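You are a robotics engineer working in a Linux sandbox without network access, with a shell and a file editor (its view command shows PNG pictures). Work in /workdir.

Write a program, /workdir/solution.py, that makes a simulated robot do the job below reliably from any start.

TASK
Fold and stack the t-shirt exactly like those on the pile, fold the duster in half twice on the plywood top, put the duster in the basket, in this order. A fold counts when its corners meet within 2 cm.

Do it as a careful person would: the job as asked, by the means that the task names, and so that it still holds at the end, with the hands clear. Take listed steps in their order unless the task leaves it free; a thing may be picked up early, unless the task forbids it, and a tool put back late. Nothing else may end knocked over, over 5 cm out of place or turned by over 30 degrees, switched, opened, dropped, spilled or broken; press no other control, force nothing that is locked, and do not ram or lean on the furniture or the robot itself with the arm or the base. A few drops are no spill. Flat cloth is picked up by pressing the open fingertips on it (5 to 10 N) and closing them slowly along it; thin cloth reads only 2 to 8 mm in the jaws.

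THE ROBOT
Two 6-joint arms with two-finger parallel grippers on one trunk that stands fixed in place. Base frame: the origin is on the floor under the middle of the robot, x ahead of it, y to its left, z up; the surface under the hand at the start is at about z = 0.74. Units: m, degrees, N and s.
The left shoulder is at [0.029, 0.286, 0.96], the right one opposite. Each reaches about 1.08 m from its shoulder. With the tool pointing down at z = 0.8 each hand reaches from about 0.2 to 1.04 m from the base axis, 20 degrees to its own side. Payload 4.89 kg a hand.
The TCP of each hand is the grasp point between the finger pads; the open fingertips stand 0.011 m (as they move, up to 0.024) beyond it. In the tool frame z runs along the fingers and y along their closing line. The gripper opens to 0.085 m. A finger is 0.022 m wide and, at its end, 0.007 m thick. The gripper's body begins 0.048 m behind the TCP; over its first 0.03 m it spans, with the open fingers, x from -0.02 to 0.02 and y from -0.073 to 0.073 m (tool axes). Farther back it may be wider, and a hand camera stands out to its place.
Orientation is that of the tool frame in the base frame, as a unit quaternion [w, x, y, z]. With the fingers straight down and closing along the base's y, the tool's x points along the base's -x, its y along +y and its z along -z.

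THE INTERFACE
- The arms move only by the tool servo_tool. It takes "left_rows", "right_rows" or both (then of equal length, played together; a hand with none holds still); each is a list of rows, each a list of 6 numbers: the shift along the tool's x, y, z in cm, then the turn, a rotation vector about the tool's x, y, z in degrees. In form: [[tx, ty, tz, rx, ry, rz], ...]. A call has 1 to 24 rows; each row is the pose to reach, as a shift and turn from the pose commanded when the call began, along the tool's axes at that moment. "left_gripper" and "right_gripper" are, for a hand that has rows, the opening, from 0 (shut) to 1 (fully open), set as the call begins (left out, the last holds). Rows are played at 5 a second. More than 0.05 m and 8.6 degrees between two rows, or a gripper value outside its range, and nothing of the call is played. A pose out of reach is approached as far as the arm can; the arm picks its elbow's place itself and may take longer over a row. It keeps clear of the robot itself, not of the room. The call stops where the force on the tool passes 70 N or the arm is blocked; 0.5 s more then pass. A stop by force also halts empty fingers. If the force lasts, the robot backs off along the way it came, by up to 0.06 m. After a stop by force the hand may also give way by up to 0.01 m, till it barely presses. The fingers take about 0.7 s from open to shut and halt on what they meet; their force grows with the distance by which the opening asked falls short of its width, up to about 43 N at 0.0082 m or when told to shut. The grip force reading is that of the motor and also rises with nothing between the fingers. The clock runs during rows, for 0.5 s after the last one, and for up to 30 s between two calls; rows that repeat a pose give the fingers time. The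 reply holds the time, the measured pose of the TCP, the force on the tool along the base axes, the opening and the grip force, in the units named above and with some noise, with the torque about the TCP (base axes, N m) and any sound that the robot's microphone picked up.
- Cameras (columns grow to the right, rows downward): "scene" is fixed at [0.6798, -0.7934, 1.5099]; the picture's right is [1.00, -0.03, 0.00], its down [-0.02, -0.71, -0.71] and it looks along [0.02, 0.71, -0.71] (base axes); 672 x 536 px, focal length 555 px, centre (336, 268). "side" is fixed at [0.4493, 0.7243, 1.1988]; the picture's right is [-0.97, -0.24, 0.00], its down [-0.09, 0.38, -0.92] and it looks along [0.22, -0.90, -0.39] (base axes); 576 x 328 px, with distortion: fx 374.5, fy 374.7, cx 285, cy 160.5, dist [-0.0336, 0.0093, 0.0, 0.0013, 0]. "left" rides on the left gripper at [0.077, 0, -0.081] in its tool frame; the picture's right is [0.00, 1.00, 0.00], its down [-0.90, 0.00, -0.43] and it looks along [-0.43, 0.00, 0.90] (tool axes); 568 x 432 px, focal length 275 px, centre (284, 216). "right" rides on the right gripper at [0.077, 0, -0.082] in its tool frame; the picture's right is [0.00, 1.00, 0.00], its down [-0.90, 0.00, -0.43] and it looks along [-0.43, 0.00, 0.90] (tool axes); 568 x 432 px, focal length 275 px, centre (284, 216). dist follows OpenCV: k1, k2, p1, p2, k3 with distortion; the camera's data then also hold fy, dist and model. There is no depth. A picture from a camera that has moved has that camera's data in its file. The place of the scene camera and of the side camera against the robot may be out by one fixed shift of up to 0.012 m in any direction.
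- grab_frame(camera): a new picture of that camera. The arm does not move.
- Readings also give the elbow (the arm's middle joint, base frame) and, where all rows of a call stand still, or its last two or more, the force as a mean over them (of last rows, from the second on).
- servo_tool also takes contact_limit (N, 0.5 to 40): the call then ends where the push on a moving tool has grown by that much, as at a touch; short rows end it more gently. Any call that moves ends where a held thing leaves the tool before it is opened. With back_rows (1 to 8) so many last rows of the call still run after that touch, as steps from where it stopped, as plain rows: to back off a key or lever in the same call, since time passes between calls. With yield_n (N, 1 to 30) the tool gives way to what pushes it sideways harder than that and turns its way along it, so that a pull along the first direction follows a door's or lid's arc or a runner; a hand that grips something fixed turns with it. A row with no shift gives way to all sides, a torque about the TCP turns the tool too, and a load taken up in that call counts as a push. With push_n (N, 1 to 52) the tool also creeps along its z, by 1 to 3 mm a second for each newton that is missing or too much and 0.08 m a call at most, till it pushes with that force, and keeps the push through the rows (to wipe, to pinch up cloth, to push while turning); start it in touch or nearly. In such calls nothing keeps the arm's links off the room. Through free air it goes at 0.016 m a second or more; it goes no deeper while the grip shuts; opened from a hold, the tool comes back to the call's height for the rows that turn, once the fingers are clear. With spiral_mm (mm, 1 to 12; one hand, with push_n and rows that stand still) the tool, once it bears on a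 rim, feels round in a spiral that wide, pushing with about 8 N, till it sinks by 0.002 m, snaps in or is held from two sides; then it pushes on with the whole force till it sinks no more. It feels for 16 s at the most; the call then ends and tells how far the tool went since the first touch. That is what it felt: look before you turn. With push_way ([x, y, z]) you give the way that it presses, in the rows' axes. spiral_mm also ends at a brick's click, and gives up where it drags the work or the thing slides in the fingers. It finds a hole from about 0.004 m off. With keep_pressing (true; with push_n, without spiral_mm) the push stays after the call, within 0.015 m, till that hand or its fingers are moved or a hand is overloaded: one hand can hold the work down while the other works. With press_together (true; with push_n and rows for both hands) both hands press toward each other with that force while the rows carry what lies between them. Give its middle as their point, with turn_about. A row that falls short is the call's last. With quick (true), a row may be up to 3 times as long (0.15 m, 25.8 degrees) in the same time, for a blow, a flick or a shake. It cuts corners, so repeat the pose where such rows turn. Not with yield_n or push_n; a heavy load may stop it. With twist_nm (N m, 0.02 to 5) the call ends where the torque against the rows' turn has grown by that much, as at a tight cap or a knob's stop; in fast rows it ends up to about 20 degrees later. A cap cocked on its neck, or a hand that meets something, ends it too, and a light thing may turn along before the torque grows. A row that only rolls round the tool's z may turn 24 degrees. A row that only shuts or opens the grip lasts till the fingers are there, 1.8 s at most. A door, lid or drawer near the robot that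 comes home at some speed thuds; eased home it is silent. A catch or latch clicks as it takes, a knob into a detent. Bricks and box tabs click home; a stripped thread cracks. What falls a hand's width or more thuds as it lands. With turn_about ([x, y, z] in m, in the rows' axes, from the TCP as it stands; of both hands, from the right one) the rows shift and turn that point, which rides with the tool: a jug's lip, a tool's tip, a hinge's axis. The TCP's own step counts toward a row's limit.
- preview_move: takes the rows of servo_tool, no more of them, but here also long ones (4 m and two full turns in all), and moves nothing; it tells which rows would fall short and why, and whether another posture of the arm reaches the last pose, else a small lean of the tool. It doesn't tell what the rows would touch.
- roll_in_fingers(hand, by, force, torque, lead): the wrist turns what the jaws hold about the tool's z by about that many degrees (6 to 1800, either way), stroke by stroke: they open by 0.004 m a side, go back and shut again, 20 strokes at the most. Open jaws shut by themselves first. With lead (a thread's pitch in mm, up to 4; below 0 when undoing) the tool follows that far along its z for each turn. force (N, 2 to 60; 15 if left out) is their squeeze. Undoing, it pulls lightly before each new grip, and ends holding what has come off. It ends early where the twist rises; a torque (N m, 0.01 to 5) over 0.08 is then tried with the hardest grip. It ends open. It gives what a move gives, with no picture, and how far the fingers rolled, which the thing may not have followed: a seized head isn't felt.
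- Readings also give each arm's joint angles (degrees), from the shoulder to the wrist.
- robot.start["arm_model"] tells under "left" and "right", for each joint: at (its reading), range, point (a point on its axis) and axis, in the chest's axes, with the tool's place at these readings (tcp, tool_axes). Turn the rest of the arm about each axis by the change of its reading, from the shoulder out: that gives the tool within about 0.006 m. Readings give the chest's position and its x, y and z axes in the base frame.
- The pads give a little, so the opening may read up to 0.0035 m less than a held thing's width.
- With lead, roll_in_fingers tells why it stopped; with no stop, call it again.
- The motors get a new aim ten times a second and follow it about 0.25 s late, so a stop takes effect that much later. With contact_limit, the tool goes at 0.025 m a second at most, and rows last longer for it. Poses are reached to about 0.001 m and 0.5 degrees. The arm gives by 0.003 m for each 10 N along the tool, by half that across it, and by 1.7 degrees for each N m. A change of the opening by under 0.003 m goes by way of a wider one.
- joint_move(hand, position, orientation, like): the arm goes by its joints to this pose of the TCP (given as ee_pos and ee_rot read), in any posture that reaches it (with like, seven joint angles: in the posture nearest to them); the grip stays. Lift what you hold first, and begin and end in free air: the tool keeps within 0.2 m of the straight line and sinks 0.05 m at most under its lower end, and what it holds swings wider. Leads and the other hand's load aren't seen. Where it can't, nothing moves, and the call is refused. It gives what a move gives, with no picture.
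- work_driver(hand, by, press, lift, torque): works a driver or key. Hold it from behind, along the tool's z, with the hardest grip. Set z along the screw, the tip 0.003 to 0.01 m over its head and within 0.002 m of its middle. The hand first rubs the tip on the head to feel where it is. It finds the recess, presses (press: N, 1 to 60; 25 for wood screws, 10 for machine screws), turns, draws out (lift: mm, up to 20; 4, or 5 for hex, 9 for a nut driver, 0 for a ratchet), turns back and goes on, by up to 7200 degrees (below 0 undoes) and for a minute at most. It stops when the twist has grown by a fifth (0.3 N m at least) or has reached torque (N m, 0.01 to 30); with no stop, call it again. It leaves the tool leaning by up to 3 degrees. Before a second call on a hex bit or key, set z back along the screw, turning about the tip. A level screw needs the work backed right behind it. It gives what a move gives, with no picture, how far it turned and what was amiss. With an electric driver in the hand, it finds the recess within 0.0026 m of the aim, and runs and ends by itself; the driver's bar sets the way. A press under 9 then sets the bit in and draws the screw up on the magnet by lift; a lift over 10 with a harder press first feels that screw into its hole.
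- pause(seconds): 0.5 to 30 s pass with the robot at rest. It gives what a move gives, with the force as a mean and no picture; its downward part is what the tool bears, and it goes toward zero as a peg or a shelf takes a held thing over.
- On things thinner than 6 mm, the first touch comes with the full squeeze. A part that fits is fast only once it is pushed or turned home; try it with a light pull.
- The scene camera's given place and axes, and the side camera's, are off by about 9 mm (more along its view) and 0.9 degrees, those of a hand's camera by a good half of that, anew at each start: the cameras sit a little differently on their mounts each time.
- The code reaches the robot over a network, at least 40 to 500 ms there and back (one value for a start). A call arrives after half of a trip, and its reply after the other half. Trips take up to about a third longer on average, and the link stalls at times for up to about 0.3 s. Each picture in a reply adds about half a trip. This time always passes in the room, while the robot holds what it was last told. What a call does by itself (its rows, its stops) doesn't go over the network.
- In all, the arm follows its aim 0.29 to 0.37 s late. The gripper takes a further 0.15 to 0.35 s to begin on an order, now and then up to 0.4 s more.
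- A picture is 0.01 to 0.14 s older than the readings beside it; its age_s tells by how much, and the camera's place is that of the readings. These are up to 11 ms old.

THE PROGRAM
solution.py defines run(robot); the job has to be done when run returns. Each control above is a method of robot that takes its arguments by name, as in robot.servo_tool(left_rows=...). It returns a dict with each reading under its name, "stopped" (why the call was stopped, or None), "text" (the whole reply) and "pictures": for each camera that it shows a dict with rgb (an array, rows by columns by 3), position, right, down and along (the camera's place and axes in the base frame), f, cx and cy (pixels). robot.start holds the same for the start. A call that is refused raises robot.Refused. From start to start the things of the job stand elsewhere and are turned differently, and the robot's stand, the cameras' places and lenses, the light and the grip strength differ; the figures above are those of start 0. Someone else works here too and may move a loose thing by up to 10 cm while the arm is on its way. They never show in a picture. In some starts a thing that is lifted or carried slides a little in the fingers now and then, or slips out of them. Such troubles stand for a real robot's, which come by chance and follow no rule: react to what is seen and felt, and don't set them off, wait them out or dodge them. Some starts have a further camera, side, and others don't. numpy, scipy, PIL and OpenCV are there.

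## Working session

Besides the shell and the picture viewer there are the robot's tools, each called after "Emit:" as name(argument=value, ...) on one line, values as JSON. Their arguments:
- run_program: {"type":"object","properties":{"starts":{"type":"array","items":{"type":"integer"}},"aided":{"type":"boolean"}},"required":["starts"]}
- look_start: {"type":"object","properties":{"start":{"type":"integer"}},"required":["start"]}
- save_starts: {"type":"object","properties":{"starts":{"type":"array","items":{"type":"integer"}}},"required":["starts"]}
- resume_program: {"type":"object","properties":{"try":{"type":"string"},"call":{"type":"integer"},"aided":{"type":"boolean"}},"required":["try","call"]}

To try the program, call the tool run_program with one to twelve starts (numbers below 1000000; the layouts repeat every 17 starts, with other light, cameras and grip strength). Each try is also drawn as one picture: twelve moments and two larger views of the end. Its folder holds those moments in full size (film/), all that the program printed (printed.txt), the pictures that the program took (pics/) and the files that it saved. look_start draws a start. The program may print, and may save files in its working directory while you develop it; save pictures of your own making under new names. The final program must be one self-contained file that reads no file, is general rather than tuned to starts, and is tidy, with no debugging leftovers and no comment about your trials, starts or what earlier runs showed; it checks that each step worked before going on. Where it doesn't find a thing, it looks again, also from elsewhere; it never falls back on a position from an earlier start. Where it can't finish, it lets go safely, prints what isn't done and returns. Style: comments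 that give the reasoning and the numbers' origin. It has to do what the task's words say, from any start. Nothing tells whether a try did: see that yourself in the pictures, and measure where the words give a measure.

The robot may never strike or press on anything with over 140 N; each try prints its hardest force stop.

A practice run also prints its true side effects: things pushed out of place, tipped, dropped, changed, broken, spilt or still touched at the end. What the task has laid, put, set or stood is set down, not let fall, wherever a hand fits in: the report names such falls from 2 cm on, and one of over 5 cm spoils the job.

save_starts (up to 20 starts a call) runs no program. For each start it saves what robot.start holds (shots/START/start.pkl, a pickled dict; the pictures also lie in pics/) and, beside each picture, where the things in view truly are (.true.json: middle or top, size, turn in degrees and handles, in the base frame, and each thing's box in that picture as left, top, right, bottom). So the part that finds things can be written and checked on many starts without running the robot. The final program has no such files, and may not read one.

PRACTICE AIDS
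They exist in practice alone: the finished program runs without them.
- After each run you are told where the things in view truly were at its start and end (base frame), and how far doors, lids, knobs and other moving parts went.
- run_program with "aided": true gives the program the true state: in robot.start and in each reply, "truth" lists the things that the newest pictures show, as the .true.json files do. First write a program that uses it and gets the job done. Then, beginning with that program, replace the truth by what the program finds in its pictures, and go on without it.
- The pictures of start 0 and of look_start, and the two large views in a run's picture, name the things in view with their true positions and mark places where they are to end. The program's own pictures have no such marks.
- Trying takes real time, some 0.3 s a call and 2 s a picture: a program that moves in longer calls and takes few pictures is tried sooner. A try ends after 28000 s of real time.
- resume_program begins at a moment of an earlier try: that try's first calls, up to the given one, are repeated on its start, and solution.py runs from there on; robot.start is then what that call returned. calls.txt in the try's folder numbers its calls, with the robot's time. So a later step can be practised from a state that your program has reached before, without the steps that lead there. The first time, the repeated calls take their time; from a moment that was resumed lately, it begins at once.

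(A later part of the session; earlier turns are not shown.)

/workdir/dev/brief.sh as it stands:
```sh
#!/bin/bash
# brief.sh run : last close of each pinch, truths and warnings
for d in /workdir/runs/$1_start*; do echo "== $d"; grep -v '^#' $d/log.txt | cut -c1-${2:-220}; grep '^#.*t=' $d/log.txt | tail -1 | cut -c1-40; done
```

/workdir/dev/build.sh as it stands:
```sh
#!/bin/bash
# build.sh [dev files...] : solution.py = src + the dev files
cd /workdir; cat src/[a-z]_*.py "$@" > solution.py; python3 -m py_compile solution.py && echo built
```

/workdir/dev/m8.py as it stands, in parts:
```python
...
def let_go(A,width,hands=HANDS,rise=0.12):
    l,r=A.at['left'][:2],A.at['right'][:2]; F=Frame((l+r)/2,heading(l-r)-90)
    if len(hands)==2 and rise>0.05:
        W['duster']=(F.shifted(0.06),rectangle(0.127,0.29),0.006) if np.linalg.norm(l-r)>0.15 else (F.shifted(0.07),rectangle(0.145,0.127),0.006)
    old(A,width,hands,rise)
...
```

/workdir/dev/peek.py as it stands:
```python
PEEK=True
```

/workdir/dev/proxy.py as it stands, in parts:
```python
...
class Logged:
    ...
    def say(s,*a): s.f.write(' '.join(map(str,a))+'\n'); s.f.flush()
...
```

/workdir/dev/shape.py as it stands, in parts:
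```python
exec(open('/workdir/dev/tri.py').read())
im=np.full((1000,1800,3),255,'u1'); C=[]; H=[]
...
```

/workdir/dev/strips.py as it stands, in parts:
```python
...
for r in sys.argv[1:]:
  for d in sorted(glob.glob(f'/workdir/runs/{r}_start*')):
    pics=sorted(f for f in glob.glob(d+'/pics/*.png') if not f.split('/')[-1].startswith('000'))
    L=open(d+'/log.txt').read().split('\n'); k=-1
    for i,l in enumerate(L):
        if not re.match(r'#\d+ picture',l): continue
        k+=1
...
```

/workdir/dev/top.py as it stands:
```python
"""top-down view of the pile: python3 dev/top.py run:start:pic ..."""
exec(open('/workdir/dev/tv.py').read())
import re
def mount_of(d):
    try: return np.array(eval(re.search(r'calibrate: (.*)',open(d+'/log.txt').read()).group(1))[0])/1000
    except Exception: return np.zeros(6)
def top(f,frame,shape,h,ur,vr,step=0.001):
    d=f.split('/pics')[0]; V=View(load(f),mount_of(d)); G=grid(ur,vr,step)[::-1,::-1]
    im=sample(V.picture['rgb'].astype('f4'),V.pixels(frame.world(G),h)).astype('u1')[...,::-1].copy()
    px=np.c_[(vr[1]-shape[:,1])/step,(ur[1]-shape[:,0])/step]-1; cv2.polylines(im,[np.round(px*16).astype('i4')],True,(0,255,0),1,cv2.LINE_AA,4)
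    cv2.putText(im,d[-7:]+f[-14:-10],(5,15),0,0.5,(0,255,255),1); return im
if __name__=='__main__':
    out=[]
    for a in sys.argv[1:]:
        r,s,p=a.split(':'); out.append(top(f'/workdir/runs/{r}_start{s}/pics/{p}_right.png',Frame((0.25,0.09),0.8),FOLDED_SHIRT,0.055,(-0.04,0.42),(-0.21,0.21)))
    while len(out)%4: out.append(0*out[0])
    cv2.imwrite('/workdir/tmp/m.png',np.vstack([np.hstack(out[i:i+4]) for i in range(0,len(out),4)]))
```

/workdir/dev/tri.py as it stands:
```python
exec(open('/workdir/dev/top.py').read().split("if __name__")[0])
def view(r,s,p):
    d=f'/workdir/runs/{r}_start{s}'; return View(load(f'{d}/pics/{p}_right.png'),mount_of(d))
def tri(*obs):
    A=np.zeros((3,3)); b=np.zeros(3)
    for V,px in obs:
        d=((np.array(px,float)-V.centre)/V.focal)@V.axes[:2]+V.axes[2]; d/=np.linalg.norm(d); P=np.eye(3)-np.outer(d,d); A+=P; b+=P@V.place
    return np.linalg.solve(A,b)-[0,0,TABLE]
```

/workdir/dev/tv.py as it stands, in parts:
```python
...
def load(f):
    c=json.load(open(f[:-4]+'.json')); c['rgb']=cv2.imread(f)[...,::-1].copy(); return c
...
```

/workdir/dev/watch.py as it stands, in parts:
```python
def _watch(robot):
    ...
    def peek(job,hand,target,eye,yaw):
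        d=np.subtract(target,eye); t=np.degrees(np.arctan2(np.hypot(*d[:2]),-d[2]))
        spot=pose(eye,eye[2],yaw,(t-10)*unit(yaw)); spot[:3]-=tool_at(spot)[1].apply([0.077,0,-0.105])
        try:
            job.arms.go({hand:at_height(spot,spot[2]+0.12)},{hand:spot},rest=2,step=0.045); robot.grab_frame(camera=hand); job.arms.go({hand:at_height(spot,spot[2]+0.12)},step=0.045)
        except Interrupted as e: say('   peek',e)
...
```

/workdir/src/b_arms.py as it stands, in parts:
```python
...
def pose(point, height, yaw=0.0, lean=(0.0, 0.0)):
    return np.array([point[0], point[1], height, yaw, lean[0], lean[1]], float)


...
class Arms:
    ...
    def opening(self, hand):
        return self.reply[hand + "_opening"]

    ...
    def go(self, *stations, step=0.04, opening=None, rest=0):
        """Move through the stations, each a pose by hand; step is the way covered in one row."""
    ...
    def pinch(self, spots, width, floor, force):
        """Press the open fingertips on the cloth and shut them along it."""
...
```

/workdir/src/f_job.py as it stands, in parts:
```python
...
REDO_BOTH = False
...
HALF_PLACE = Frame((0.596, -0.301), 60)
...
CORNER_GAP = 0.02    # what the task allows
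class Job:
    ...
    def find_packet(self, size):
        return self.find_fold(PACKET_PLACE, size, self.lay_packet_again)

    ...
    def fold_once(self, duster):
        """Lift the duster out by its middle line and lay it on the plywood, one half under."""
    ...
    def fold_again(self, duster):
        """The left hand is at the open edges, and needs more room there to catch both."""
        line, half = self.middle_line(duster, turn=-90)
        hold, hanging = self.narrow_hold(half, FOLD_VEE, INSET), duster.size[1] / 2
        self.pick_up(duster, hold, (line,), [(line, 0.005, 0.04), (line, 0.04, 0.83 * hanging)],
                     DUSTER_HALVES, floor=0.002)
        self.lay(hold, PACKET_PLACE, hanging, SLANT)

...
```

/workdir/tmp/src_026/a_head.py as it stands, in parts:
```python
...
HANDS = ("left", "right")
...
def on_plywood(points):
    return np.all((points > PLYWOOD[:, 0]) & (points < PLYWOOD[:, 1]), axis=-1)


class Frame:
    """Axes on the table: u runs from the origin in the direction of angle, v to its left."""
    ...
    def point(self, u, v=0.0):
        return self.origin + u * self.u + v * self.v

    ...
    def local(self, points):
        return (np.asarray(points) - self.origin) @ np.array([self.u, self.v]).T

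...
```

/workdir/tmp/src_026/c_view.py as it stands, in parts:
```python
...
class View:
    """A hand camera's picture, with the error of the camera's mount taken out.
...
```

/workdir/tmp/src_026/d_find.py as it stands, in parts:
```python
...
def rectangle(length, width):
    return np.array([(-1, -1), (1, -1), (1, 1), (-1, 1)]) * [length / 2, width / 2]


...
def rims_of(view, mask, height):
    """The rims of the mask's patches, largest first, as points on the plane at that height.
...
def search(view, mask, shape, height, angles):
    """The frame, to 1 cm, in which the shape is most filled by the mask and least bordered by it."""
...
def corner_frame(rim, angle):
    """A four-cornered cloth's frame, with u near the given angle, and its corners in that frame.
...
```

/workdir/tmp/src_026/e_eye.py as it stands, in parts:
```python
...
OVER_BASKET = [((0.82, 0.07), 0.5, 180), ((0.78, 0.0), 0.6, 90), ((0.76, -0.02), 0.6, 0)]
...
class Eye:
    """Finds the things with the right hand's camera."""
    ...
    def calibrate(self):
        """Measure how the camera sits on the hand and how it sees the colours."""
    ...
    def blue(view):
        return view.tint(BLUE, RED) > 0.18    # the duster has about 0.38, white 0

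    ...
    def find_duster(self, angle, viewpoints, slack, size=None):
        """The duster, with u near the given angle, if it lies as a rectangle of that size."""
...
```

View /workdir/tmp/m.png

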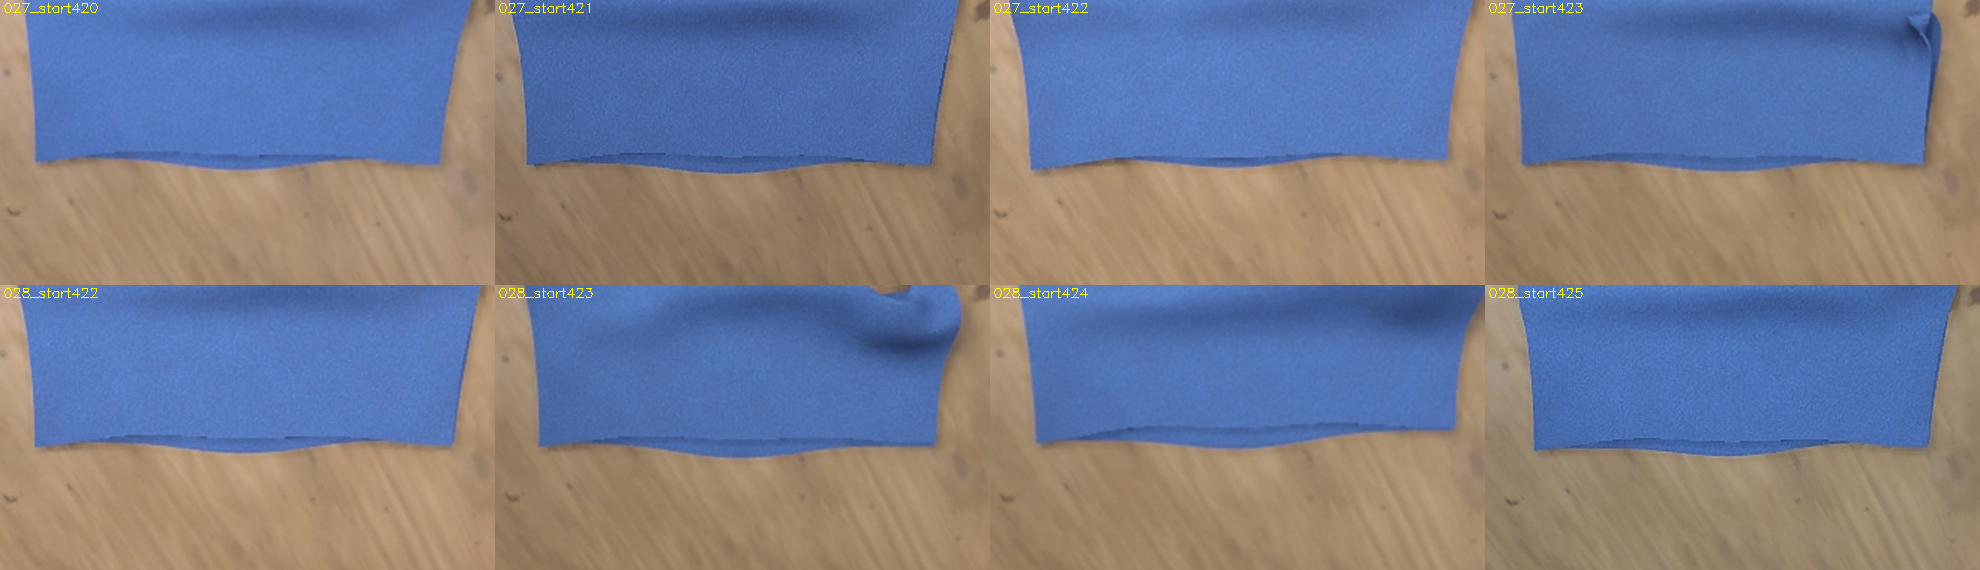

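```bash
cd /workdir; cat > dev/flat.py <<'E'
exec(open('/workdir/dev/tri.py').read())
out=[]
for r in sys.argv[1:]:
  for d in sorted(glob.glob(f'/workdir/runs/{r}_start*')):
    pics=sorted(f for f in glob.glob(d+'/pics/*.png') if not f.split('/')[-1].startswith('000')); k=-1; T=open(d+'/log.txt').read()
    for l in T.split('\n'):
        if re.match(r'#\d+ picture',l): k+=1
        m=re.match(r'\s+find_duster: (\[.*?\]) ([-\d.]+) size \[0.2',l)
        if m:
            V=View(load(pics[k]),mount_of(d)); rim=[r for r,w in rims_of(V,Eye.blue(V),0.007) if w and on_plywood(r.mean(0))][0]
            f,c=corner_frame(rim,float(m.group(2)))
            rest=T[T.index(l):]; sh=re.search(r'shut \| l \[(.*?)\].*? o([\d.]+) \| r \[(.*?)\].*? o([\d.]+)',rest); nx=re.findall(r'find_duster.*worst (\[.*?\])',rest)
            L,R=f.local(eval(sh.group(1))[:2]),f.local(eval(sh.group(3))[:2])
            print(d[-12:],int(d.split('start')[1])%17,np.round(f.origin,3),round(f.angle,1),np.round(V.place,2),np.round(1000*c).astype(int).tolist(),np.round(1000*L),np.round(1000*R),sh.group(2),sh.group(4),nx[1:2])
            im=cv2.imread(pics[k]); cv2.putText(im,d[-12:],(3,12),0,0.45,(0,255,255),1); out.append(im); break
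out=out[-8:]
while len(out)%4: out.append(0*out[0])
cv2.imwrite('/workdir/tmp/m.png',np.vstack([np.hstack(out[i:i+4]) for i in range(0,len(out),4)]))
E
python3 dev/flat.py 019 020 021 022 023 024 025 026 027 028
```

```text
019_start307 1 [0.805 0.098] -7.1 [0.8  0.06 1.25] [[-124, -141], [125, -142], [124, 141], [-125, 142]] [  2. 124.] [  -1. -116.] 0.0026 0.0027 ['[0.003, 0.007, 0.017]']
019_start308 2 [0.849 0.063] 2.4 [0.8  0.06 1.23] [[-122, -141], [124, -142], [123, 140], [-124, 143]] [ -0. 124.] [  -0. -115.] 0.0029 0.0028 ['[0.003, 0.004, 0.006]']
019_start313 7 [0.834 0.075] -7.1 [0.8  0.06 1.25] [[-123, -141], [124, -142], [124, 140], [-126, 143]] [  0. 126.] [   1. -116.] 0.0031 0.0026 ['[0.002, 0.004, 0.005]']
020_start324 1 [0.806 0.099] -6.0 [0.79 0.06 1.23] [[-123, -141], [125, -143], [124, 141], [-125, 142]] [  1. 124.] [  -0. -117.] 0.0027 0.003 ['[0.002, 0.004, 0.006]']
020_start326 3 [0.795 0.103] -2.5 [0.8  0.06 1.24] [[-122, -141], [123, -142], [123, 141], [-125, 142]] [  0. 123.] [   1. -115.] 0.0027 0.0028 ['[0.003, 0.004, 0.006]']
020_start327 4 [0.822 0.063] 2.2 [0.79 0.05 1.24] [[-123, -141], [124, -143], [123, 141], [-125, 142]] [  1. 124.] [   0. -115.] 0.0028 0.0028 ['[0.002, 0.004, 0.005]']
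020_start333 10 [0.829 0.07 ] 4.9 [0.8  0.05 1.23] [[-123, -141], [125, -144], [124, 142], [-125, 143]] [  1. 125.] [   0. -117.] 0.0035 0.0031 ['[0.002, 0.004, 0.006]']
021_start353 13 [0.807 0.082] 0.8 [0.81 0.06 1.25] [[-123, -141], [124, -143], [125, 141], [-127, 143]] [  1. 125.] [   0. -116.] 0.0028 0.0031 ['[0.002, 0.005, 0.007]']
021_start355 15 [0.787 0.096] -1.7 [0.8  0.06 1.24] [[-122, -140], [124, -144], [123, 141], [-125, 143]] [  0. 124.] [   0. -116.] 0.0027 0.0026 ['[0.002, 0.004, 0.005]']
021_start356 16 [0.79  0.097] -2.1 [0.8  0.06 1.23] [[-122, -141], [123, -142], [122, 140], [-124, 143]] [  1. 123.] [   0. -115.] 0.0029 0.0028 ['[0.004, 0.008, 0.01]']
021_start358 1 [0.805 0.097] -6.9 [0.8  0.05 1.25] [[-123, -140], [124, -143], [124, 141], [-125, 141]] [ -0. 123.] [   1. -116.] 0.0028 0.0028 ['[0.002, 0.004, 0.005]']
022_start400 9 [0.808 0.101] -3.0 [0.8  0.05 1.24] [[-123, -141], [125, -143], [124, 141], [-126, 143]] [ -0. 125.] [   0. -116.] 0.0027 0.003 ['[0.003, 0.004, 0.007]']
022_start401 10 [0.831 0.071] 5.1 [0.8  0.06 1.24] [[-124, -141], [126, -142], [123, 141], [-125, 142]] [  1. 124.] [   0. -117.] 0.0024 0.0026 ['[0.002, 0.006, 0.007]']
022_start402 11 [0.812 0.065] -3.9 [0.8  0.06 1.24] [[-124, -140], [125, -141], [124, 140], [-125, 141]] [ -0. 124.] [   0. -116.] 0.0035 0.0027 ['[0.001, 0.008, 0.012]']
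022_start403 12 [0.847 0.064] -8.2 [0.8  0.06 1.23] [[-123, -140], [124, -142], [124, 141], [-125, 142]] [  1. 123.] [   1. -117.] 0.0032 0.0029 ['[0.002, 0.005, 0.006]']
023_start404 13 [0.809 0.082] -0.5 [0.8  0.05 1.24] [[-123, -140], [124, -143], [122, 141], [-124, 142]] [  0. 124.] [   0. -117.] 0.003 0.0028 ['[0.002, 0.004, 0.005]']
023_start405 14 [0.82 0.08] -2.9 [0.8  0.05 1.24] [[-123, -142], [125, -142], [124, 140], [-126, 144]] [ -1. 124.] [   0. -116.] 0.0022 0.0034 ['[0.003, 0.005, 0.007]']
023_start406 15 [0.789 0.096] -2.3 [0.79 0.05 1.24] [[-122, -142], [124, -142], [123, 141], [-125, 143]] [  1. 124.] [   1. -116.] 0.0025 0.0029 ['[0.002, 0.004, 0.005]']
023_start407 16 [0.789 0.098] -2.6 [0.8  0.06 1.24] [[-124, -141], [126, -142], [124, 140], [-125, 143]] [ -0. 123.] [   1. -117.] 0.003 0.003 ['[0.002, 0.005, 0.006]']
024_start408 0 [0.836 0.08 ] 10.5 [0.8  0.06 1.24] [[-122, -139], [123, -143], [123, 141], [-125, 141]] [  0. 124.] [   1. -116.] 0.0026 0.0034 ['[0.002, 0.005, 0.007]']
024_start409 1 [0.806 0.097] -5.9 [0.8  0.06 1.24] [[-123, -142], [125, -143], [124, 141], [-126, 144]] [ -0. 125.] [  -0. -116.] 0.0029 0.0029 ['[0.002, 0.005, 0.006]']
024_start410 2 [0.848 0.064] 3.8 [0.8  0.06 1.23] [[-124, -141], [125, -144], [124, 142], [-126, 143]] [  1. 125.] [   0. -117.] 0.0029 0.0029 ['[0.002, 0.004, 0.005]']
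024_start411 3 [0.796 0.102] -2.6 [0.79 0.06 1.24] [[-124, -140], [125, -142], [125, 140], [-126, 141]] [  0. 124.] [   0. -116.] 0.0027 0.0027 ['[0.002, 0.004, 0.006]']
025_start412 4 [0.822 0.064] 1.5 [0.79 0.06 1.23] [[-124, -141], [125, -142], [124, 140], [-126, 142]] [ -0. 125.] [   1. -117.] 0.0028 0.0027 ['[0.002, 0.006, 0.007]']
025_start413 5 [0.83  0.068] -4.0 [0.8  0.05 1.23] [[-124, -141], [125, -143], [124, 142], [-125, 143]] [ -0. 124.] [  -0. -118.] 0.0025 0.0026 ['[0.003, 0.005, 0.006]']
025_start414 6 [0.82  0.068] -3.1 [0.8  0.05 1.24] [[-124, -141], [125, -142], [124, 141], [-125, 142]] [  1. 124.] [   1. -117.] 0.0025 0.0027 ['[0.002, 0.007, 0.009]']
025_start415 7 [0.834 0.075] -7.1 [0.79 0.05 1.24] [[-123, -140], [125, -143], [124, 141], [-126, 142]] [ -0. 125.] [   0. -116.] 0.0031 0.0026 ['[0.003, 0.007, 0.008]']
026_start416 8 [0.854 0.063] 2.4 [0.8  0.06 1.24] [[-122, -140], [124, -142], [123, 140], [-125, 142]] [  1. 124.] [   1. -115.] 0.0023 0.0022 ['[0.002, 0.005, 0.006]']
026_start417 9 [0.806 0.101] -1.6 [0.8  0.05 1.23] [[-123, -139], [125, -143], [123, 140], [-125, 141]] [  1. 124.] [  -0. -116.] 0.0031 0.0024 ['[0.002, 0.006, 0.007]']
026_start418 10 [0.831 0.071] 4.9 [0.8  0.05 1.24] [[-124, -141], [125, -142], [124, 141], [-125, 143]] [  1. 124.] [   0. -116.] 0.0026 0.0027 ['[0.002, 0.005, 0.007]']
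026_start419 11 [0.811 0.063] -2.6 [0.79 0.05 1.23] [[-123, -140], [124, -143], [125, 141], [-126, 141]] [  1. 124.] [   1. -116.] 0.0023 0.0027 ['[0.002, 0.006, 0.007]']
027_start420 12 [0.847 0.062] -7.8 [0.79 0.05 1.24] [[-123, -141], [124, -143], [123, 141], [-125, 142]] [  0. 124.] [  -0. -116.] 0.003 0.0024 ['[0.003, 0.005, 0.006]']
027_start421 13 [0.808 0.082] 0.2 [0.8  0.06 1.24] [[-123, -141], [125, -142], [124, 140], [-125, 142]] [  1. 124.] [   1. -117.] 0.0027 0.003 ['[0.002, 0.005, 0.007]']
027_start422 14 [0.821 0.08 ] -2.2 [0.79 0.06 1.23] [[-123, -141], [125, -142], [124, 141], [-125, 142]] [ -1. 123.] [   1. -117.] 0.0025 0.0032 ['[0.002, 0.005, 0.006]']
027_start423 15 [0.79  0.097] -2.2 [0.8  0.06 1.24] [[-124, -141], [125, -142], [123, 141], [-125, 143]] [  0. 123.] [   0. -117.] 0.0023 0.0032 ['[0.002, 0.006, 0.009]']
028_start422 14 [0.821 0.079] -2.4 [0.79 0.06 1.23] [[-124, -141], [125, -142], [123, 140], [-125, 142]] [  1. 124.] [  -0. -117.] 0.003 0.0027 ['[0.002, 0.006, 0.007]']
028_start423 15 [0.791 0.096] -2.1 [0.8  0.06 1.24] [[-124, -141], [125, -141], [124, 139], [-125, 143]] [  1. 125.] [  -1. -116.] 0.0019 0.0029 ['[0.004, 0.008, 0.021]']
028_start424 16 [0.79  0.097] -2.4 [0.8  0.06 1.23] [[-122, -141], [124, -143], [123, 141], [-125, 142]] [ -0. 124.] [  -0. -115.] 0.0021 0.0024 ['[0.004, 0.006, 0.015]']
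028_start425 0 [0.835 0.081] 10.4 [0.8  0.06 1.25] [[-123, -142], [124, -143], [124, 141], [-125, 144]] [ -0. 124.] [   0. -117.] 0.0025 0.0028 ['[0.002, 0.005, 0.006]']
```

View /workdir/tmp/m.png

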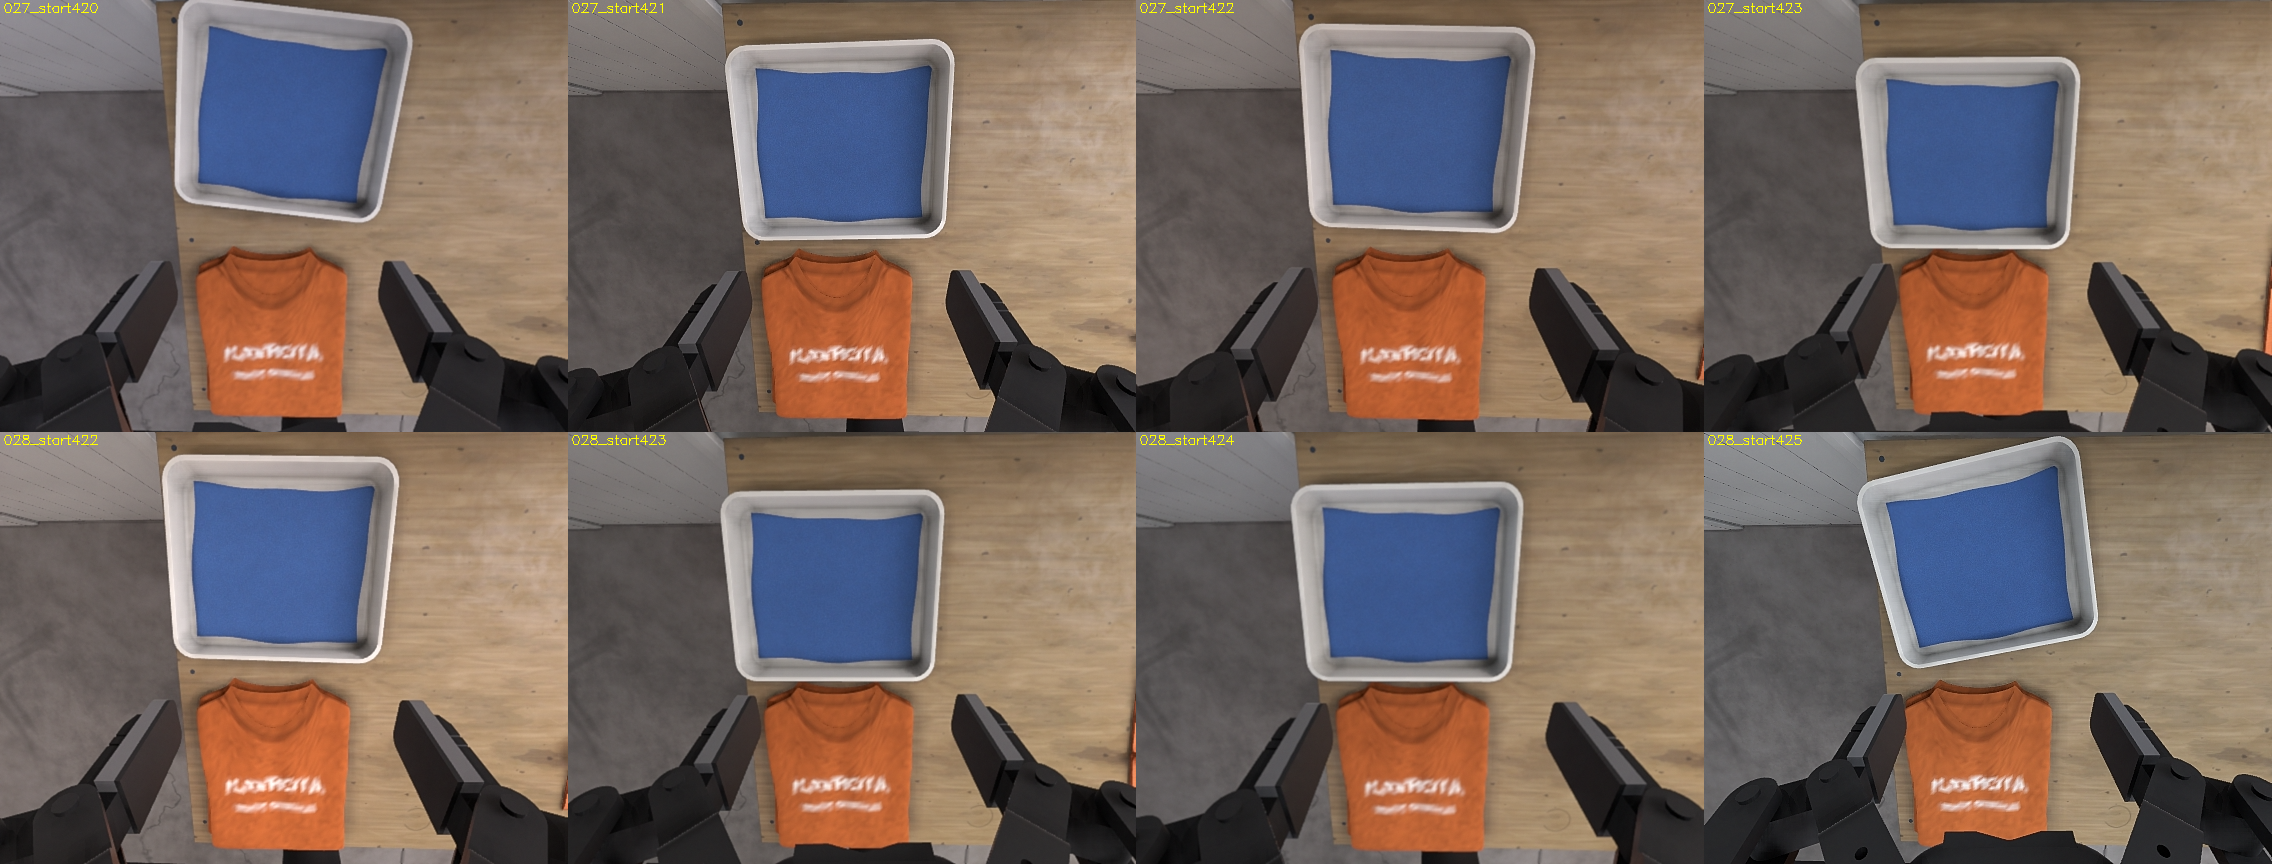

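```bash
cd /workdir; cat > dev/strips.py <<'E'
"""the half-folded strips, rectified: python3 dev/strips.py least_worst NNN..."""
exec(open('/workdir/dev/tri.py').read())
out=[]
for r in sys.argv[2:]:
  for d in sorted(glob.glob(f'/workdir/runs/{r}_start*')):
    pics=sorted(f for f in glob.glob(d+'/pics/*.png') if not f.split('/')[-1].startswith('000'))
    L=open(d+'/log.txt').read().split('\n'); k=-1
    for i,l in enumerate(L):
        if not re.match(r'#\d+ picture',l): continue
        k+=1; m=re.search(r'find_duster: (\[.*?\]) ([-\d.]+) size \[0\.12.*worst \[.*, (.*?)\]',L[i+1])
        if m:
            if float(m.group(3))>=float(sys.argv[1]):
                im=top(pics[k],Frame(eval(m.group(1)),float(m.group(2))),rectangle(0.124,0.283),0.005,(-0.085,0.075),(-0.16,0.16),0.0005)
                g=cv2.cvtColor(im,cv2.COLOR_BGR2LAB); g[...,0]=cv2.createCLAHE(3,(2,2)).apply(g[...,0]); out.append(cv2.cvtColor(g,cv2.COLOR_LAB2BGR))
            break
while len(out)%3: out.append(0*out[0])
cv2.imwrite('/workdir/tmp/m.png',np.vstack([np.hstack(out[i:i+3]) for i in range(0,len(out),3)]))
E
python3 dev/strips.py 0.008 019 020 021 022 023 024 025 026 027 028
```

```text
(no output)
```

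View /workdir/tmp/m.png

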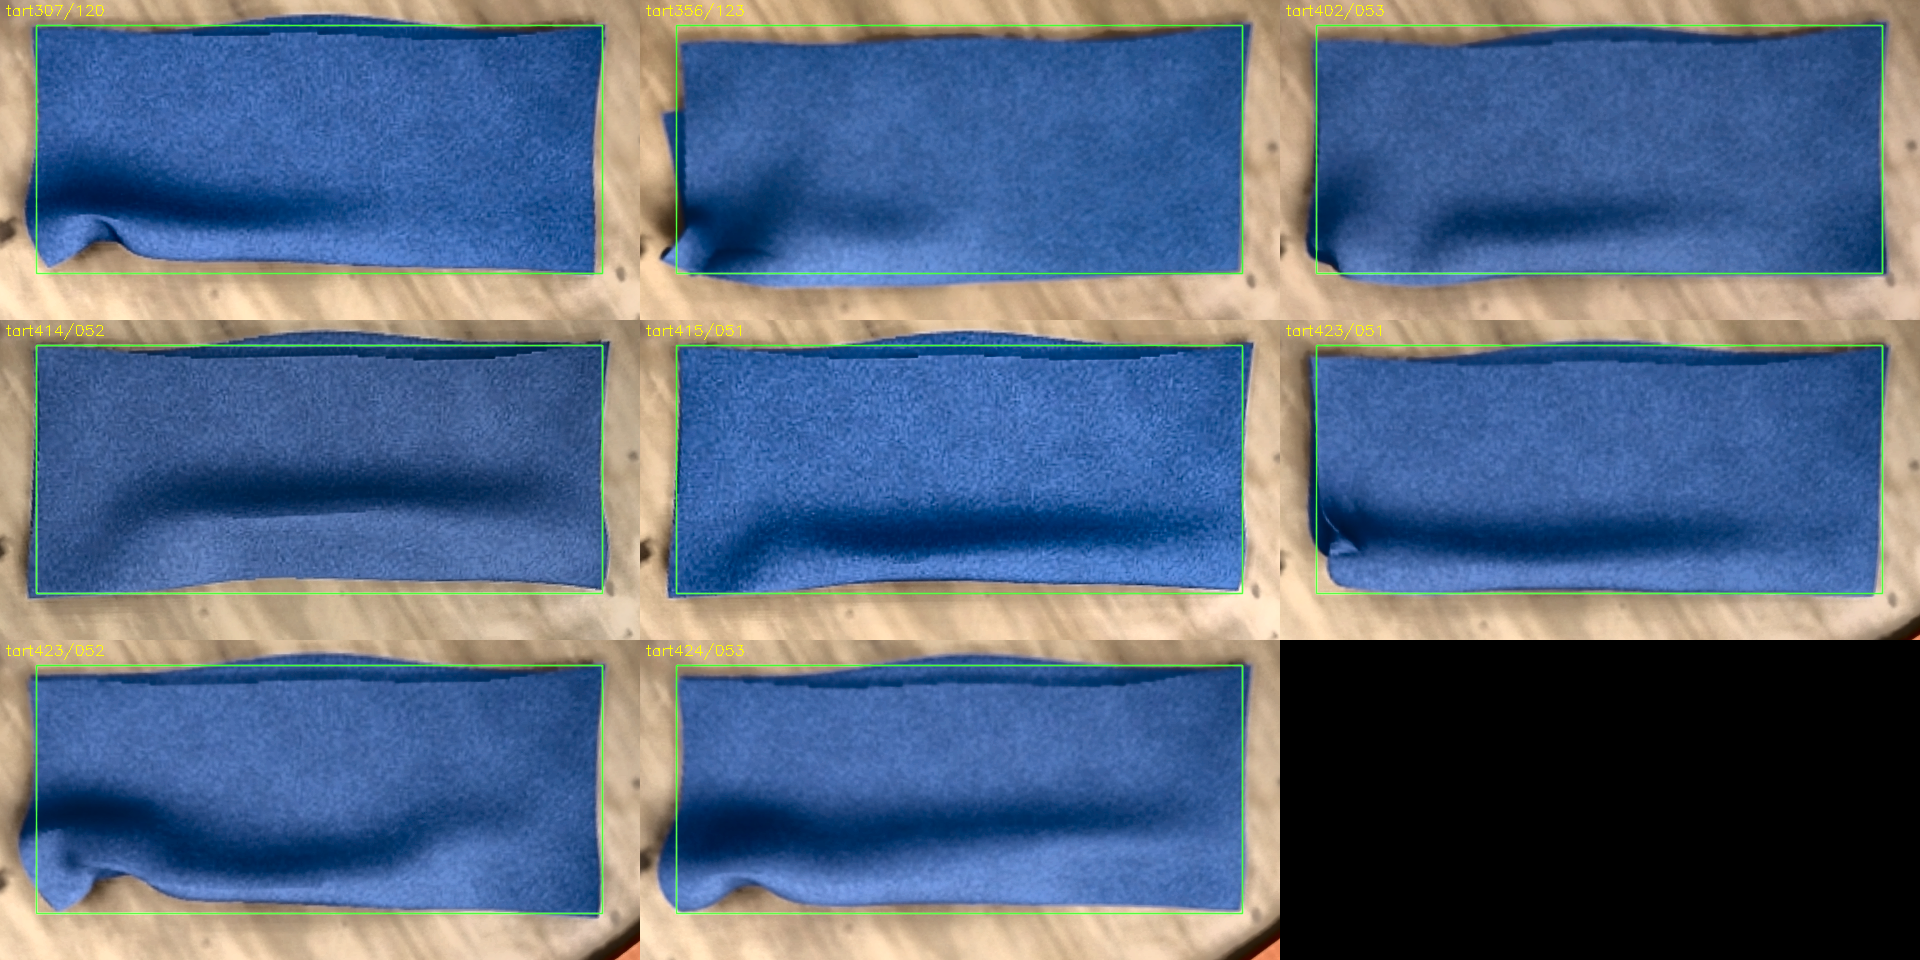

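```bash
cd /workdir; cat > dev/e13.py <<'E'

# force one redo after the trial lift in each duster step
def drag_away(A):
    g=np.array([0.55,-0.74])
    A.go({'right':pose(g,0.15,90)}); A.pinch({'right':pose(g,0,90)},0.04,0,7)
    A.holding=set(); A.go({'right':pose(g+[0,-0.05],0.05,90)},{'right':pose((0.5,-1.1),0.1,90)},step=0.045); A.let_go(0.05,['right'],0.2)
def experiment(robot):
    J=Job(robot); n=robot.number; G=globals(); A=J.arms
    G.update(CORNER_GAP=0.1,REDO_BOTH=n>450); robot.say('vary',REDO_BOTH)
    J.eye.calibrate(); drag_away(J.arms)
    old=Job.loose_hands; S=dict(k=0)
    def loose(self,grip):
        S['k']+=1; r=old(self,grip); robot.say('   check',[A.opening(h) for h in HANDS],r)
        return ['left'] if S['k']==2 and not r else r
    Job.loose_hands=loose
    flat=J.eye.find_duster(0,OVER_BASKET,0.016); length,width=flat.size
    J.fold_once(flat); find_half=partial(J.find_fold,HALF_PLACE,(length/2,width)); half=find_half()
    S['k']=0; J.fold_again(half)
    J.packet=J.find_packet((width/2,length/2))
    P=J.packet.frame; peek(J,'right',(*P.point(0.06,0),0.0),(*P.point(0.06,-0.2),0.2),P.angle+90)
    print('all done')
def run(robot):
    robot=Logged(robot); _watch(robot)
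    try: experiment(robot)
    except Exception:
        import traceback; robot.say('      !!',traceback.format_exc()[-900:]); print('crashed, see log')
E
dev/build.sh dev/proxy.py dev/peek.py dev/watch.py dev/e13.py; python3 dev/m8.py 15 | tail -15;  grep -v '^#' tmp/mock_start15/log.txt | cut -c1-100 | tail -22
```

```text
built
      1 arms: 0.024 w1-upper [-7,
      1 arms: 0.024 w1-upper [60,
all done
time 141 calls 66
   pinch: [0.085, 0.006]
   find_duster: [0.785, 0.097] -0.2 size [0.253, 0.289] worst [0.0, 0.001, 0.002] gap 0.001
   has_moved: False
   pinch: [0.006, 0.006]
   check [0.006, 0.006] []
   check [0.006, 0.006] []
   pinch: [0.006, 0.006]
   check [0.006, 0.006] []
   check [0.006, 0.006] []
      !! arms: 0.024 w1-upper [60.0, 64.0, 0.0, 27.0, 82.0, 113.0, 32.0] [-26.0, 18.0, 0.0, 111.0, 1
      !! arms: 0.024 w1-upper [-7.0, -20.0, 0.0, 113.0, 93.0, 90.0, -7.0] [7.0, 21.0, 0.0, 93.0, 108
   find_duster: [0.595, -0.303] 60.0 size [0.127, 0.289] worst [0.0, 0.001, 0.001] gap 0.002
   has_moved: False
   pinch: [0.006, 0.006]
   check [0.006, 0.006] []
   check [0.006, 0.006] []
   pinch: [0.006, 0.006]
   check [0.006, 0.006] []
   check [0.006, 0.006] []
   find_duster: [0.59, -0.307] -29.8 size [0.145, 0.127] worst [0.0, 0.001, 0.001] gap 0.001
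   PRINT all done
   PRINT time 141 calls 66
```

Emit:
run_program(starts=[440,441,457,458])

```text
start 440: the program ran to its end; ended at 199 s after 80 calls; force stops 0; side effects: none; picture: runs/029_start440/film.png
truly, at the start (base frame, m): orange t-shirt middle [0.597, -0.475, 0.742]; duster middle [0.784, 0.098, 0.745]; plywood top top [0.63, -0.675, 0.74], turned -90.0 degrees; wash basket top [0.785, 0.097, 0.744], turned -90.0 degrees; folded orange t-shirt middle [0.434, 0.091, 0.769], turned -89.0 degrees; folded orange t-shirt middle [0.451, 0.096, 0.749], turned -91.0 degrees; basket middle [0.785, 0.097, 0.767], turned -90.0 degrees
truly, at the end (base frame, m): orange t-shirt middle [0.541, -0.832, 0.746]; duster middle [0.584, -0.296, 0.745]; plywood top top [0.63, -0.675, 0.74], turned -90.0 degrees; wash basket top [0.785, 0.097, 0.744], turned -90.0 degrees; folded orange t-shirt middle [0.434, 0.091, 0.769], turned -89.0 degrees; folded orange t-shirt middle [0.451, 0.096, 0.749], turned -91.0 degrees
truly, parts that move: green flat box left side turns from 90 (shut) to 0 (open) degrees: 0 at the start, 0 to 0 on the way, 0 at the end; green flat box left front ear turns from 90 (shut) to 0 (open) degrees: -0 at the start, -0 to -0 on the way, -0 at the end; green flat box left lid wing turns from 90 (shut) to 0 (open) degrees: 0 at the start, 0 to 0 on the way, 0 at the end; green flat box back wall turns from 90 (shut) to 0 (open) degrees: -0 at the start, -0 to -0 on the way, -0 at the end; green flat box front wall turns from 90 (shut) to 0 (open) degrees: -0 at the start, -0 to -0 on the way, -0 at the end; green flat box lid turns from 90 (shut) to 0 (open) degrees: 0 at the start, 0 to 0 on the way, 0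 at the end; green flat box inner wall turns from 90 (shut) to 0 (open) degrees: 0 at the start, 0 to 0 on the way, 0 at the end; light switch rocker turns from -7 (shut) to 7 (open) degrees: 7 at the start, 7 to 7 on the way, 7 at the end
all done

start 441: the program ran to its end; ended at 212 s after 79 calls; force stops 0; side effects: none; picture: runs/029_start441/film.png
truly, at the start (base frame, m): orange t-shirt middle [0.598, -0.475, 0.742]; duster middle [0.784, 0.099, 0.745]; plywood top top [0.63, -0.675, 0.74], turned -90.0 degrees; wash basket top [0.785, 0.097, 0.744], turned -90.0 degrees; basket middle [0.785, 0.097, 0.767], turned -90.0 degrees; folded orange t-shirt middle [0.433, 0.091, 0.769], turned -89.0 degrees; folded orange t-shirt middle [0.451, 0.096, 0.749], turned -91.0 degrees
truly, at the end (base frame, m): orange t-shirt middle [0.538, -0.831, 0.746]; duster middle [0.585, -0.294, 0.745]; plywood top top [0.63, -0.675, 0.74], turned -90.0 degrees; wash basket top [0.785, 0.097, 0.744], turned -90.0 degrees; folded orange t-shirt middle [0.433, 0.091, 0.769], turned -89.0 degrees; folded orange t-shirt middle [0.451, 0.096, 0.749], turned -91.0 degrees
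truly, parts that move: green flat box left side turns from 90 (shut) to 0 (open) degrees: 0 at the start, 0 to 0 on the way, 0 at the end; green flat box left front ear turns from 90 (shut) to 0 (open) degrees: -0 at the start, -0 to -0 on the way, -0 at the end; green flat box left lid wing turns from 90 (shut) to 0 (open) degrees: 0 at the start, 0 to 0 on the way, 0 at the end; green flat box back wall turns from 90 (shut) to 0 (open) degrees: -0 at the start, -0 to -0 on the way, -0 at the end; green flat box front wall turns from 90 (shut) to 0 (open) degrees: -0 at the start, -0 to -0 on the way, -0 at the end; green flat box lid turns from 90 (shut) to 0 (open) degrees: 0 at the start, 0 to 0 on the way, 0 at the end; green flat box inner wall turns from 90 (shut) to 0 (open) degrees: 0 at the start, 0 to 0 on the way, 0 at the end; light switch rocker turns from -7 (shut) to 7 (open) degrees: 7 at the start, 7 to 7 on the way, 7 at the end
all done

start 457: the program ran to its end; ended at 194 s after 80 calls; force stops 0; side effects: none; picture: runs/029_start457/film.png
truly, at the start (base frame, m): orange t-shirt middle [0.597, -0.475, 0.742]; duster middle [0.784, 0.099, 0.745]; plywood top top [0.63, -0.675, 0.74], turned -90.0 degrees; wash basket top [0.785, 0.097, 0.744], turned -90.0 degrees; basket middle [0.785, 0.097, 0.767], turned -90.0 degrees; folded orange t-shirt middle [0.433, 0.091, 0.769], turned -89.0 degrees; folded orange t-shirt middle [0.451, 0.096, 0.749], turned -91.0 degrees
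truly, at the end (base frame, m): orange t-shirt middle [0.539, -0.833, 0.746]; duster middle [0.583, -0.295, 0.745]; plywood top top [0.63, -0.675, 0.74], turned -90.0 degrees; wash basket top [0.785, 0.097, 0.744], turned -90.0 degrees; folded orange t-shirt middle [0.433, 0.091, 0.769], turned -89.0 degrees; folded orange t-shirt middle [0.451, 0.096, 0.749], turned -91.0 degrees
truly, parts that move: green flat box left side turns from 90 (shut) to 0 (open) degrees: 0 at the start, 0 to 0 on the way, 0 at the end; green flat box left front ear turns from 90 (shut) to 0 (open) degrees: -0 at the start, -0 to -0 on the way, -0 at the end; green flat box left lid wing turns from 90 (shut) to 0 (open) degrees: 0 at the start, 0 to 0 on the way, 0 at the end; green flat box back wall turns from 90 (shut) to 0 (open) degrees: -0 at the start, -0 to -0 on the way, -0 at the end; green flat box front wall turns from 90 (shut) to 0 (open) degrees: -0 at the start, -0 to -0 on the way, -0 at the end; green flat box lid turns from 90 (shut) to 0 (open) degrees: 0 at the start, 0 to 0 on the way, 0 at the end; green flat box inner wall turns from 90 (shut) to 0 (open) degrees: 0 at the start, 0 to 0 on the way, 0 at the end
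all done

start 458: the program ran to its end; ended at 213 s after 80 calls; force stops 0; side effects: none; picture: runs/029_start458/film.png
truly, at the start (base frame, m): orange t-shirt middle [0.597, -0.475, 0.742]; duster middle [0.784, 0.098, 0.745]; wash basket top [0.785, 0.097, 0.744], turned -90.0 degrees; folded orange t-shirt middle [0.434, 0.091, 0.769], turned -89.0 degrees; folded orange t-shirt middle [0.451, 0.096, 0.749], turned -91.0 degrees; basket middle [0.785, 0.097, 0.767], turned -90.0 degrees
truly, at the end (base frame, m): orange t-shirt middle [0.543, -0.83, 0.746]; duster middle [0.582, -0.295, 0.745]; wash basket top [0.785, 0.097, 0.744], turned -90.0 degrees; folded orange t-shirt middle [0.434, 0.091, 0.769], turned -89.0 degrees; folded orange t-shirt middle [0.451, 0.096, 0.749], turned -91.0 degrees
truly, parts that move: light switch rocker turns from -7 (shut) to 7 (open) degrees: 7 at the start, 7 to 7 on the way, 7 at the end
all done
```

```bash
cd /workdir; dev/brief.sh 029 150; python3 dev/pk.py 029 && cp tmp/m.png tmp/m2.png; python3 dev/strips.py 0 029; python3 - <<'E'
import cv2,numpy as np
a,b=cv2.imread('/workdir/tmp/m.png'),cv2.imread('/workdir/tmp/m2.png'); b=np.hstack([b[:560],b[560:]]); W=max(a.shape[1],b.shape[1])
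cv2.imwrite('/workdir/tmp/m.png',np.vstack([np.pad(x,((0,0),(0,W-x.shape[1]),(0,0))) for x in (a,b)]))
E
```

```text
== /workdir/runs/029_start440
vary False
   calibrate: ([3.1, 0.5, 2.2, -1.8, -4.2, -17.6], 0.161)
   pinch: [0.0852, 0.0041]
   find_duster: [0.789, 0.097] -2.3 size [0.247, 0.284] worst [0.003, 0.007, 0.009] gap 0.010
   has_moved: False
   pinch: [0.0035, 0.003]
   check [0.0035, 0.003] []
   check [0.0034, 0.003] []
   pinch: [0.0027, 0.003]
   check [0.0027, 0.003] []
   check [0.0027, 0.003] []
   find_duster: [0.588, -0.32] 58.7 size [0.124, 0.284] worst [0.002, 0.005, 0.006] gap 0.001
   has_moved: False
   pinch: [0.0079, 0.0053]
   check [0.0079, 0.0053] []
   check [0.0074, 0.0053] []
   pinch: [0.0076, 0.0053]
   check [0.0076, 0.0053] []
   check [0.0068, 0.0053] []
   find_duster: [0.582, -0.294] -30.9 size [0.142, 0.124] worst [0.002, 0.004, 0.006] gap 0.008
   PRINT all done
#80 [817s t=198.7] experiment/peek/go | 
== /workdir/runs/029_start441
vary False
   calibrate: ([4.1, -1.5, -2.9, 3.3, 13.6, -20.7], 0.148)
   pinch: [0.0852, 0.0038]
   find_duster: [0.788, 0.097] -2.7 size [0.249, 0.282] worst [0.003, 0.008, 0.009] gap 0.007
   has_moved: False
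   pinch: [0.0028, 0.0024]
   check [0.0028, 0.0024] []
   check [0.0024, 0.0024] []
   pinch: [0.0023, 0.0024]
   check [0.0023, 0.0024] []
   check [0.002, 0.0024] []
   find_duster: [0.589, -0.32] 57.0 size [0.125, 0.282] worst [0.004, 0.008, 0.02] gap 0.001
   has_moved: False
   pinch: [0.0063, 0.0062]
   check [0.0063, 0.0062] []
   check [0.0063, 0.0062] []
   pinch: [0.0072, 0.0062]
   check [0.0072, 0.0062] []
   check [0.0071, 0.0062] []
   find_duster: [0.583, -0.292] -30.3 size [0.141, 0.125] worst [0.002, 0.004, 0.008] gap 0.004
   PRINT all done
#79 [847s t=211.9] experiment/peek/go | 
== /workdir/runs/029_start457
vary True
   calibrate: ([3.9, -4.5, 4.2, 8.4, -1.0, -17.9], 0.141)
   pinch: [0.0852, 0.0034]
   find_duster: [0.788, 0.098] -2.1 size [0.249, 0.282] worst [0.003, 0.007, 0.009] gap 0.006
   has_moved: False
   pinch: [0.0031, 0.0026]
   check [0.0031, 0.0026] []
   check [0.0028, 0.0026] []
   pinch: [0.0024, 0.003]
   check [0.0024, 0.003] []
   check [0.0024, 0.003] []
   find_duster: [0.587, -0.32] 59.0 size [0.125, 0.282] worst [0.002, 0.005, 0.006] gap 0.000
   has_moved: False
   pinch: [0.0068, 0.004]
   check [0.0068, 0.004] []
   check [0.0067, 0.0036] []
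   pinch: [0.0072, 0.0053]
   check [0.0072, 0.0053] []
   check [0.0072, 0.0053] []
   find_duster: [0.584, -0.293] -30.5 size [0.141, 0.125] worst [0.002, 0.005, 0.006] gap 0.008
   PRINT all done
#80 [800s t=194.2] experiment/peek/go | 
== /workdir/runs/029_start458
vary True
   calibrate: ([2.4, -3.3, -6.4, 5.5, 2.4, -15.2], 0.129)
   pinch: [0.0852, 0.0033]
   find_duster: [0.789, 0.095] -1.9 size [0.248, 0.284] worst [0.004, 0.008, 0.01] gap 0.009
   has_moved: False
   pinch: [0.0024, 0.0028]
   check [0.0024, 0.0028] []
   check [0.0024, 0.0028] []
   pinch: [0.0025, 0.0026]
   check [0.0025, 0.0026] []
   check [0.0025, 0.0026] []
   find_duster: [0.586, -0.322] 58.0 size [0.124, 0.284] worst [0.003, 0.006, 0.007] gap 0.000
   has_moved: False
   pinch: [0.0069, 0.0066]
   check [0.0069, 0.0066] []
   check [0.0069, 0.0066] []
   pinch: [0.0073, 0.0035]
   check [0.0073, 0.0035] []
   check [0.0073, 0.0035] []
   find_duster: [0.582, -0.295] -31.6 size [0.142, 0.124] worst [0.002, 0.006, 0.009] gap 0.008
   PRINT all done
#80 [869s t=212.9] experiment/peek/go | 
```

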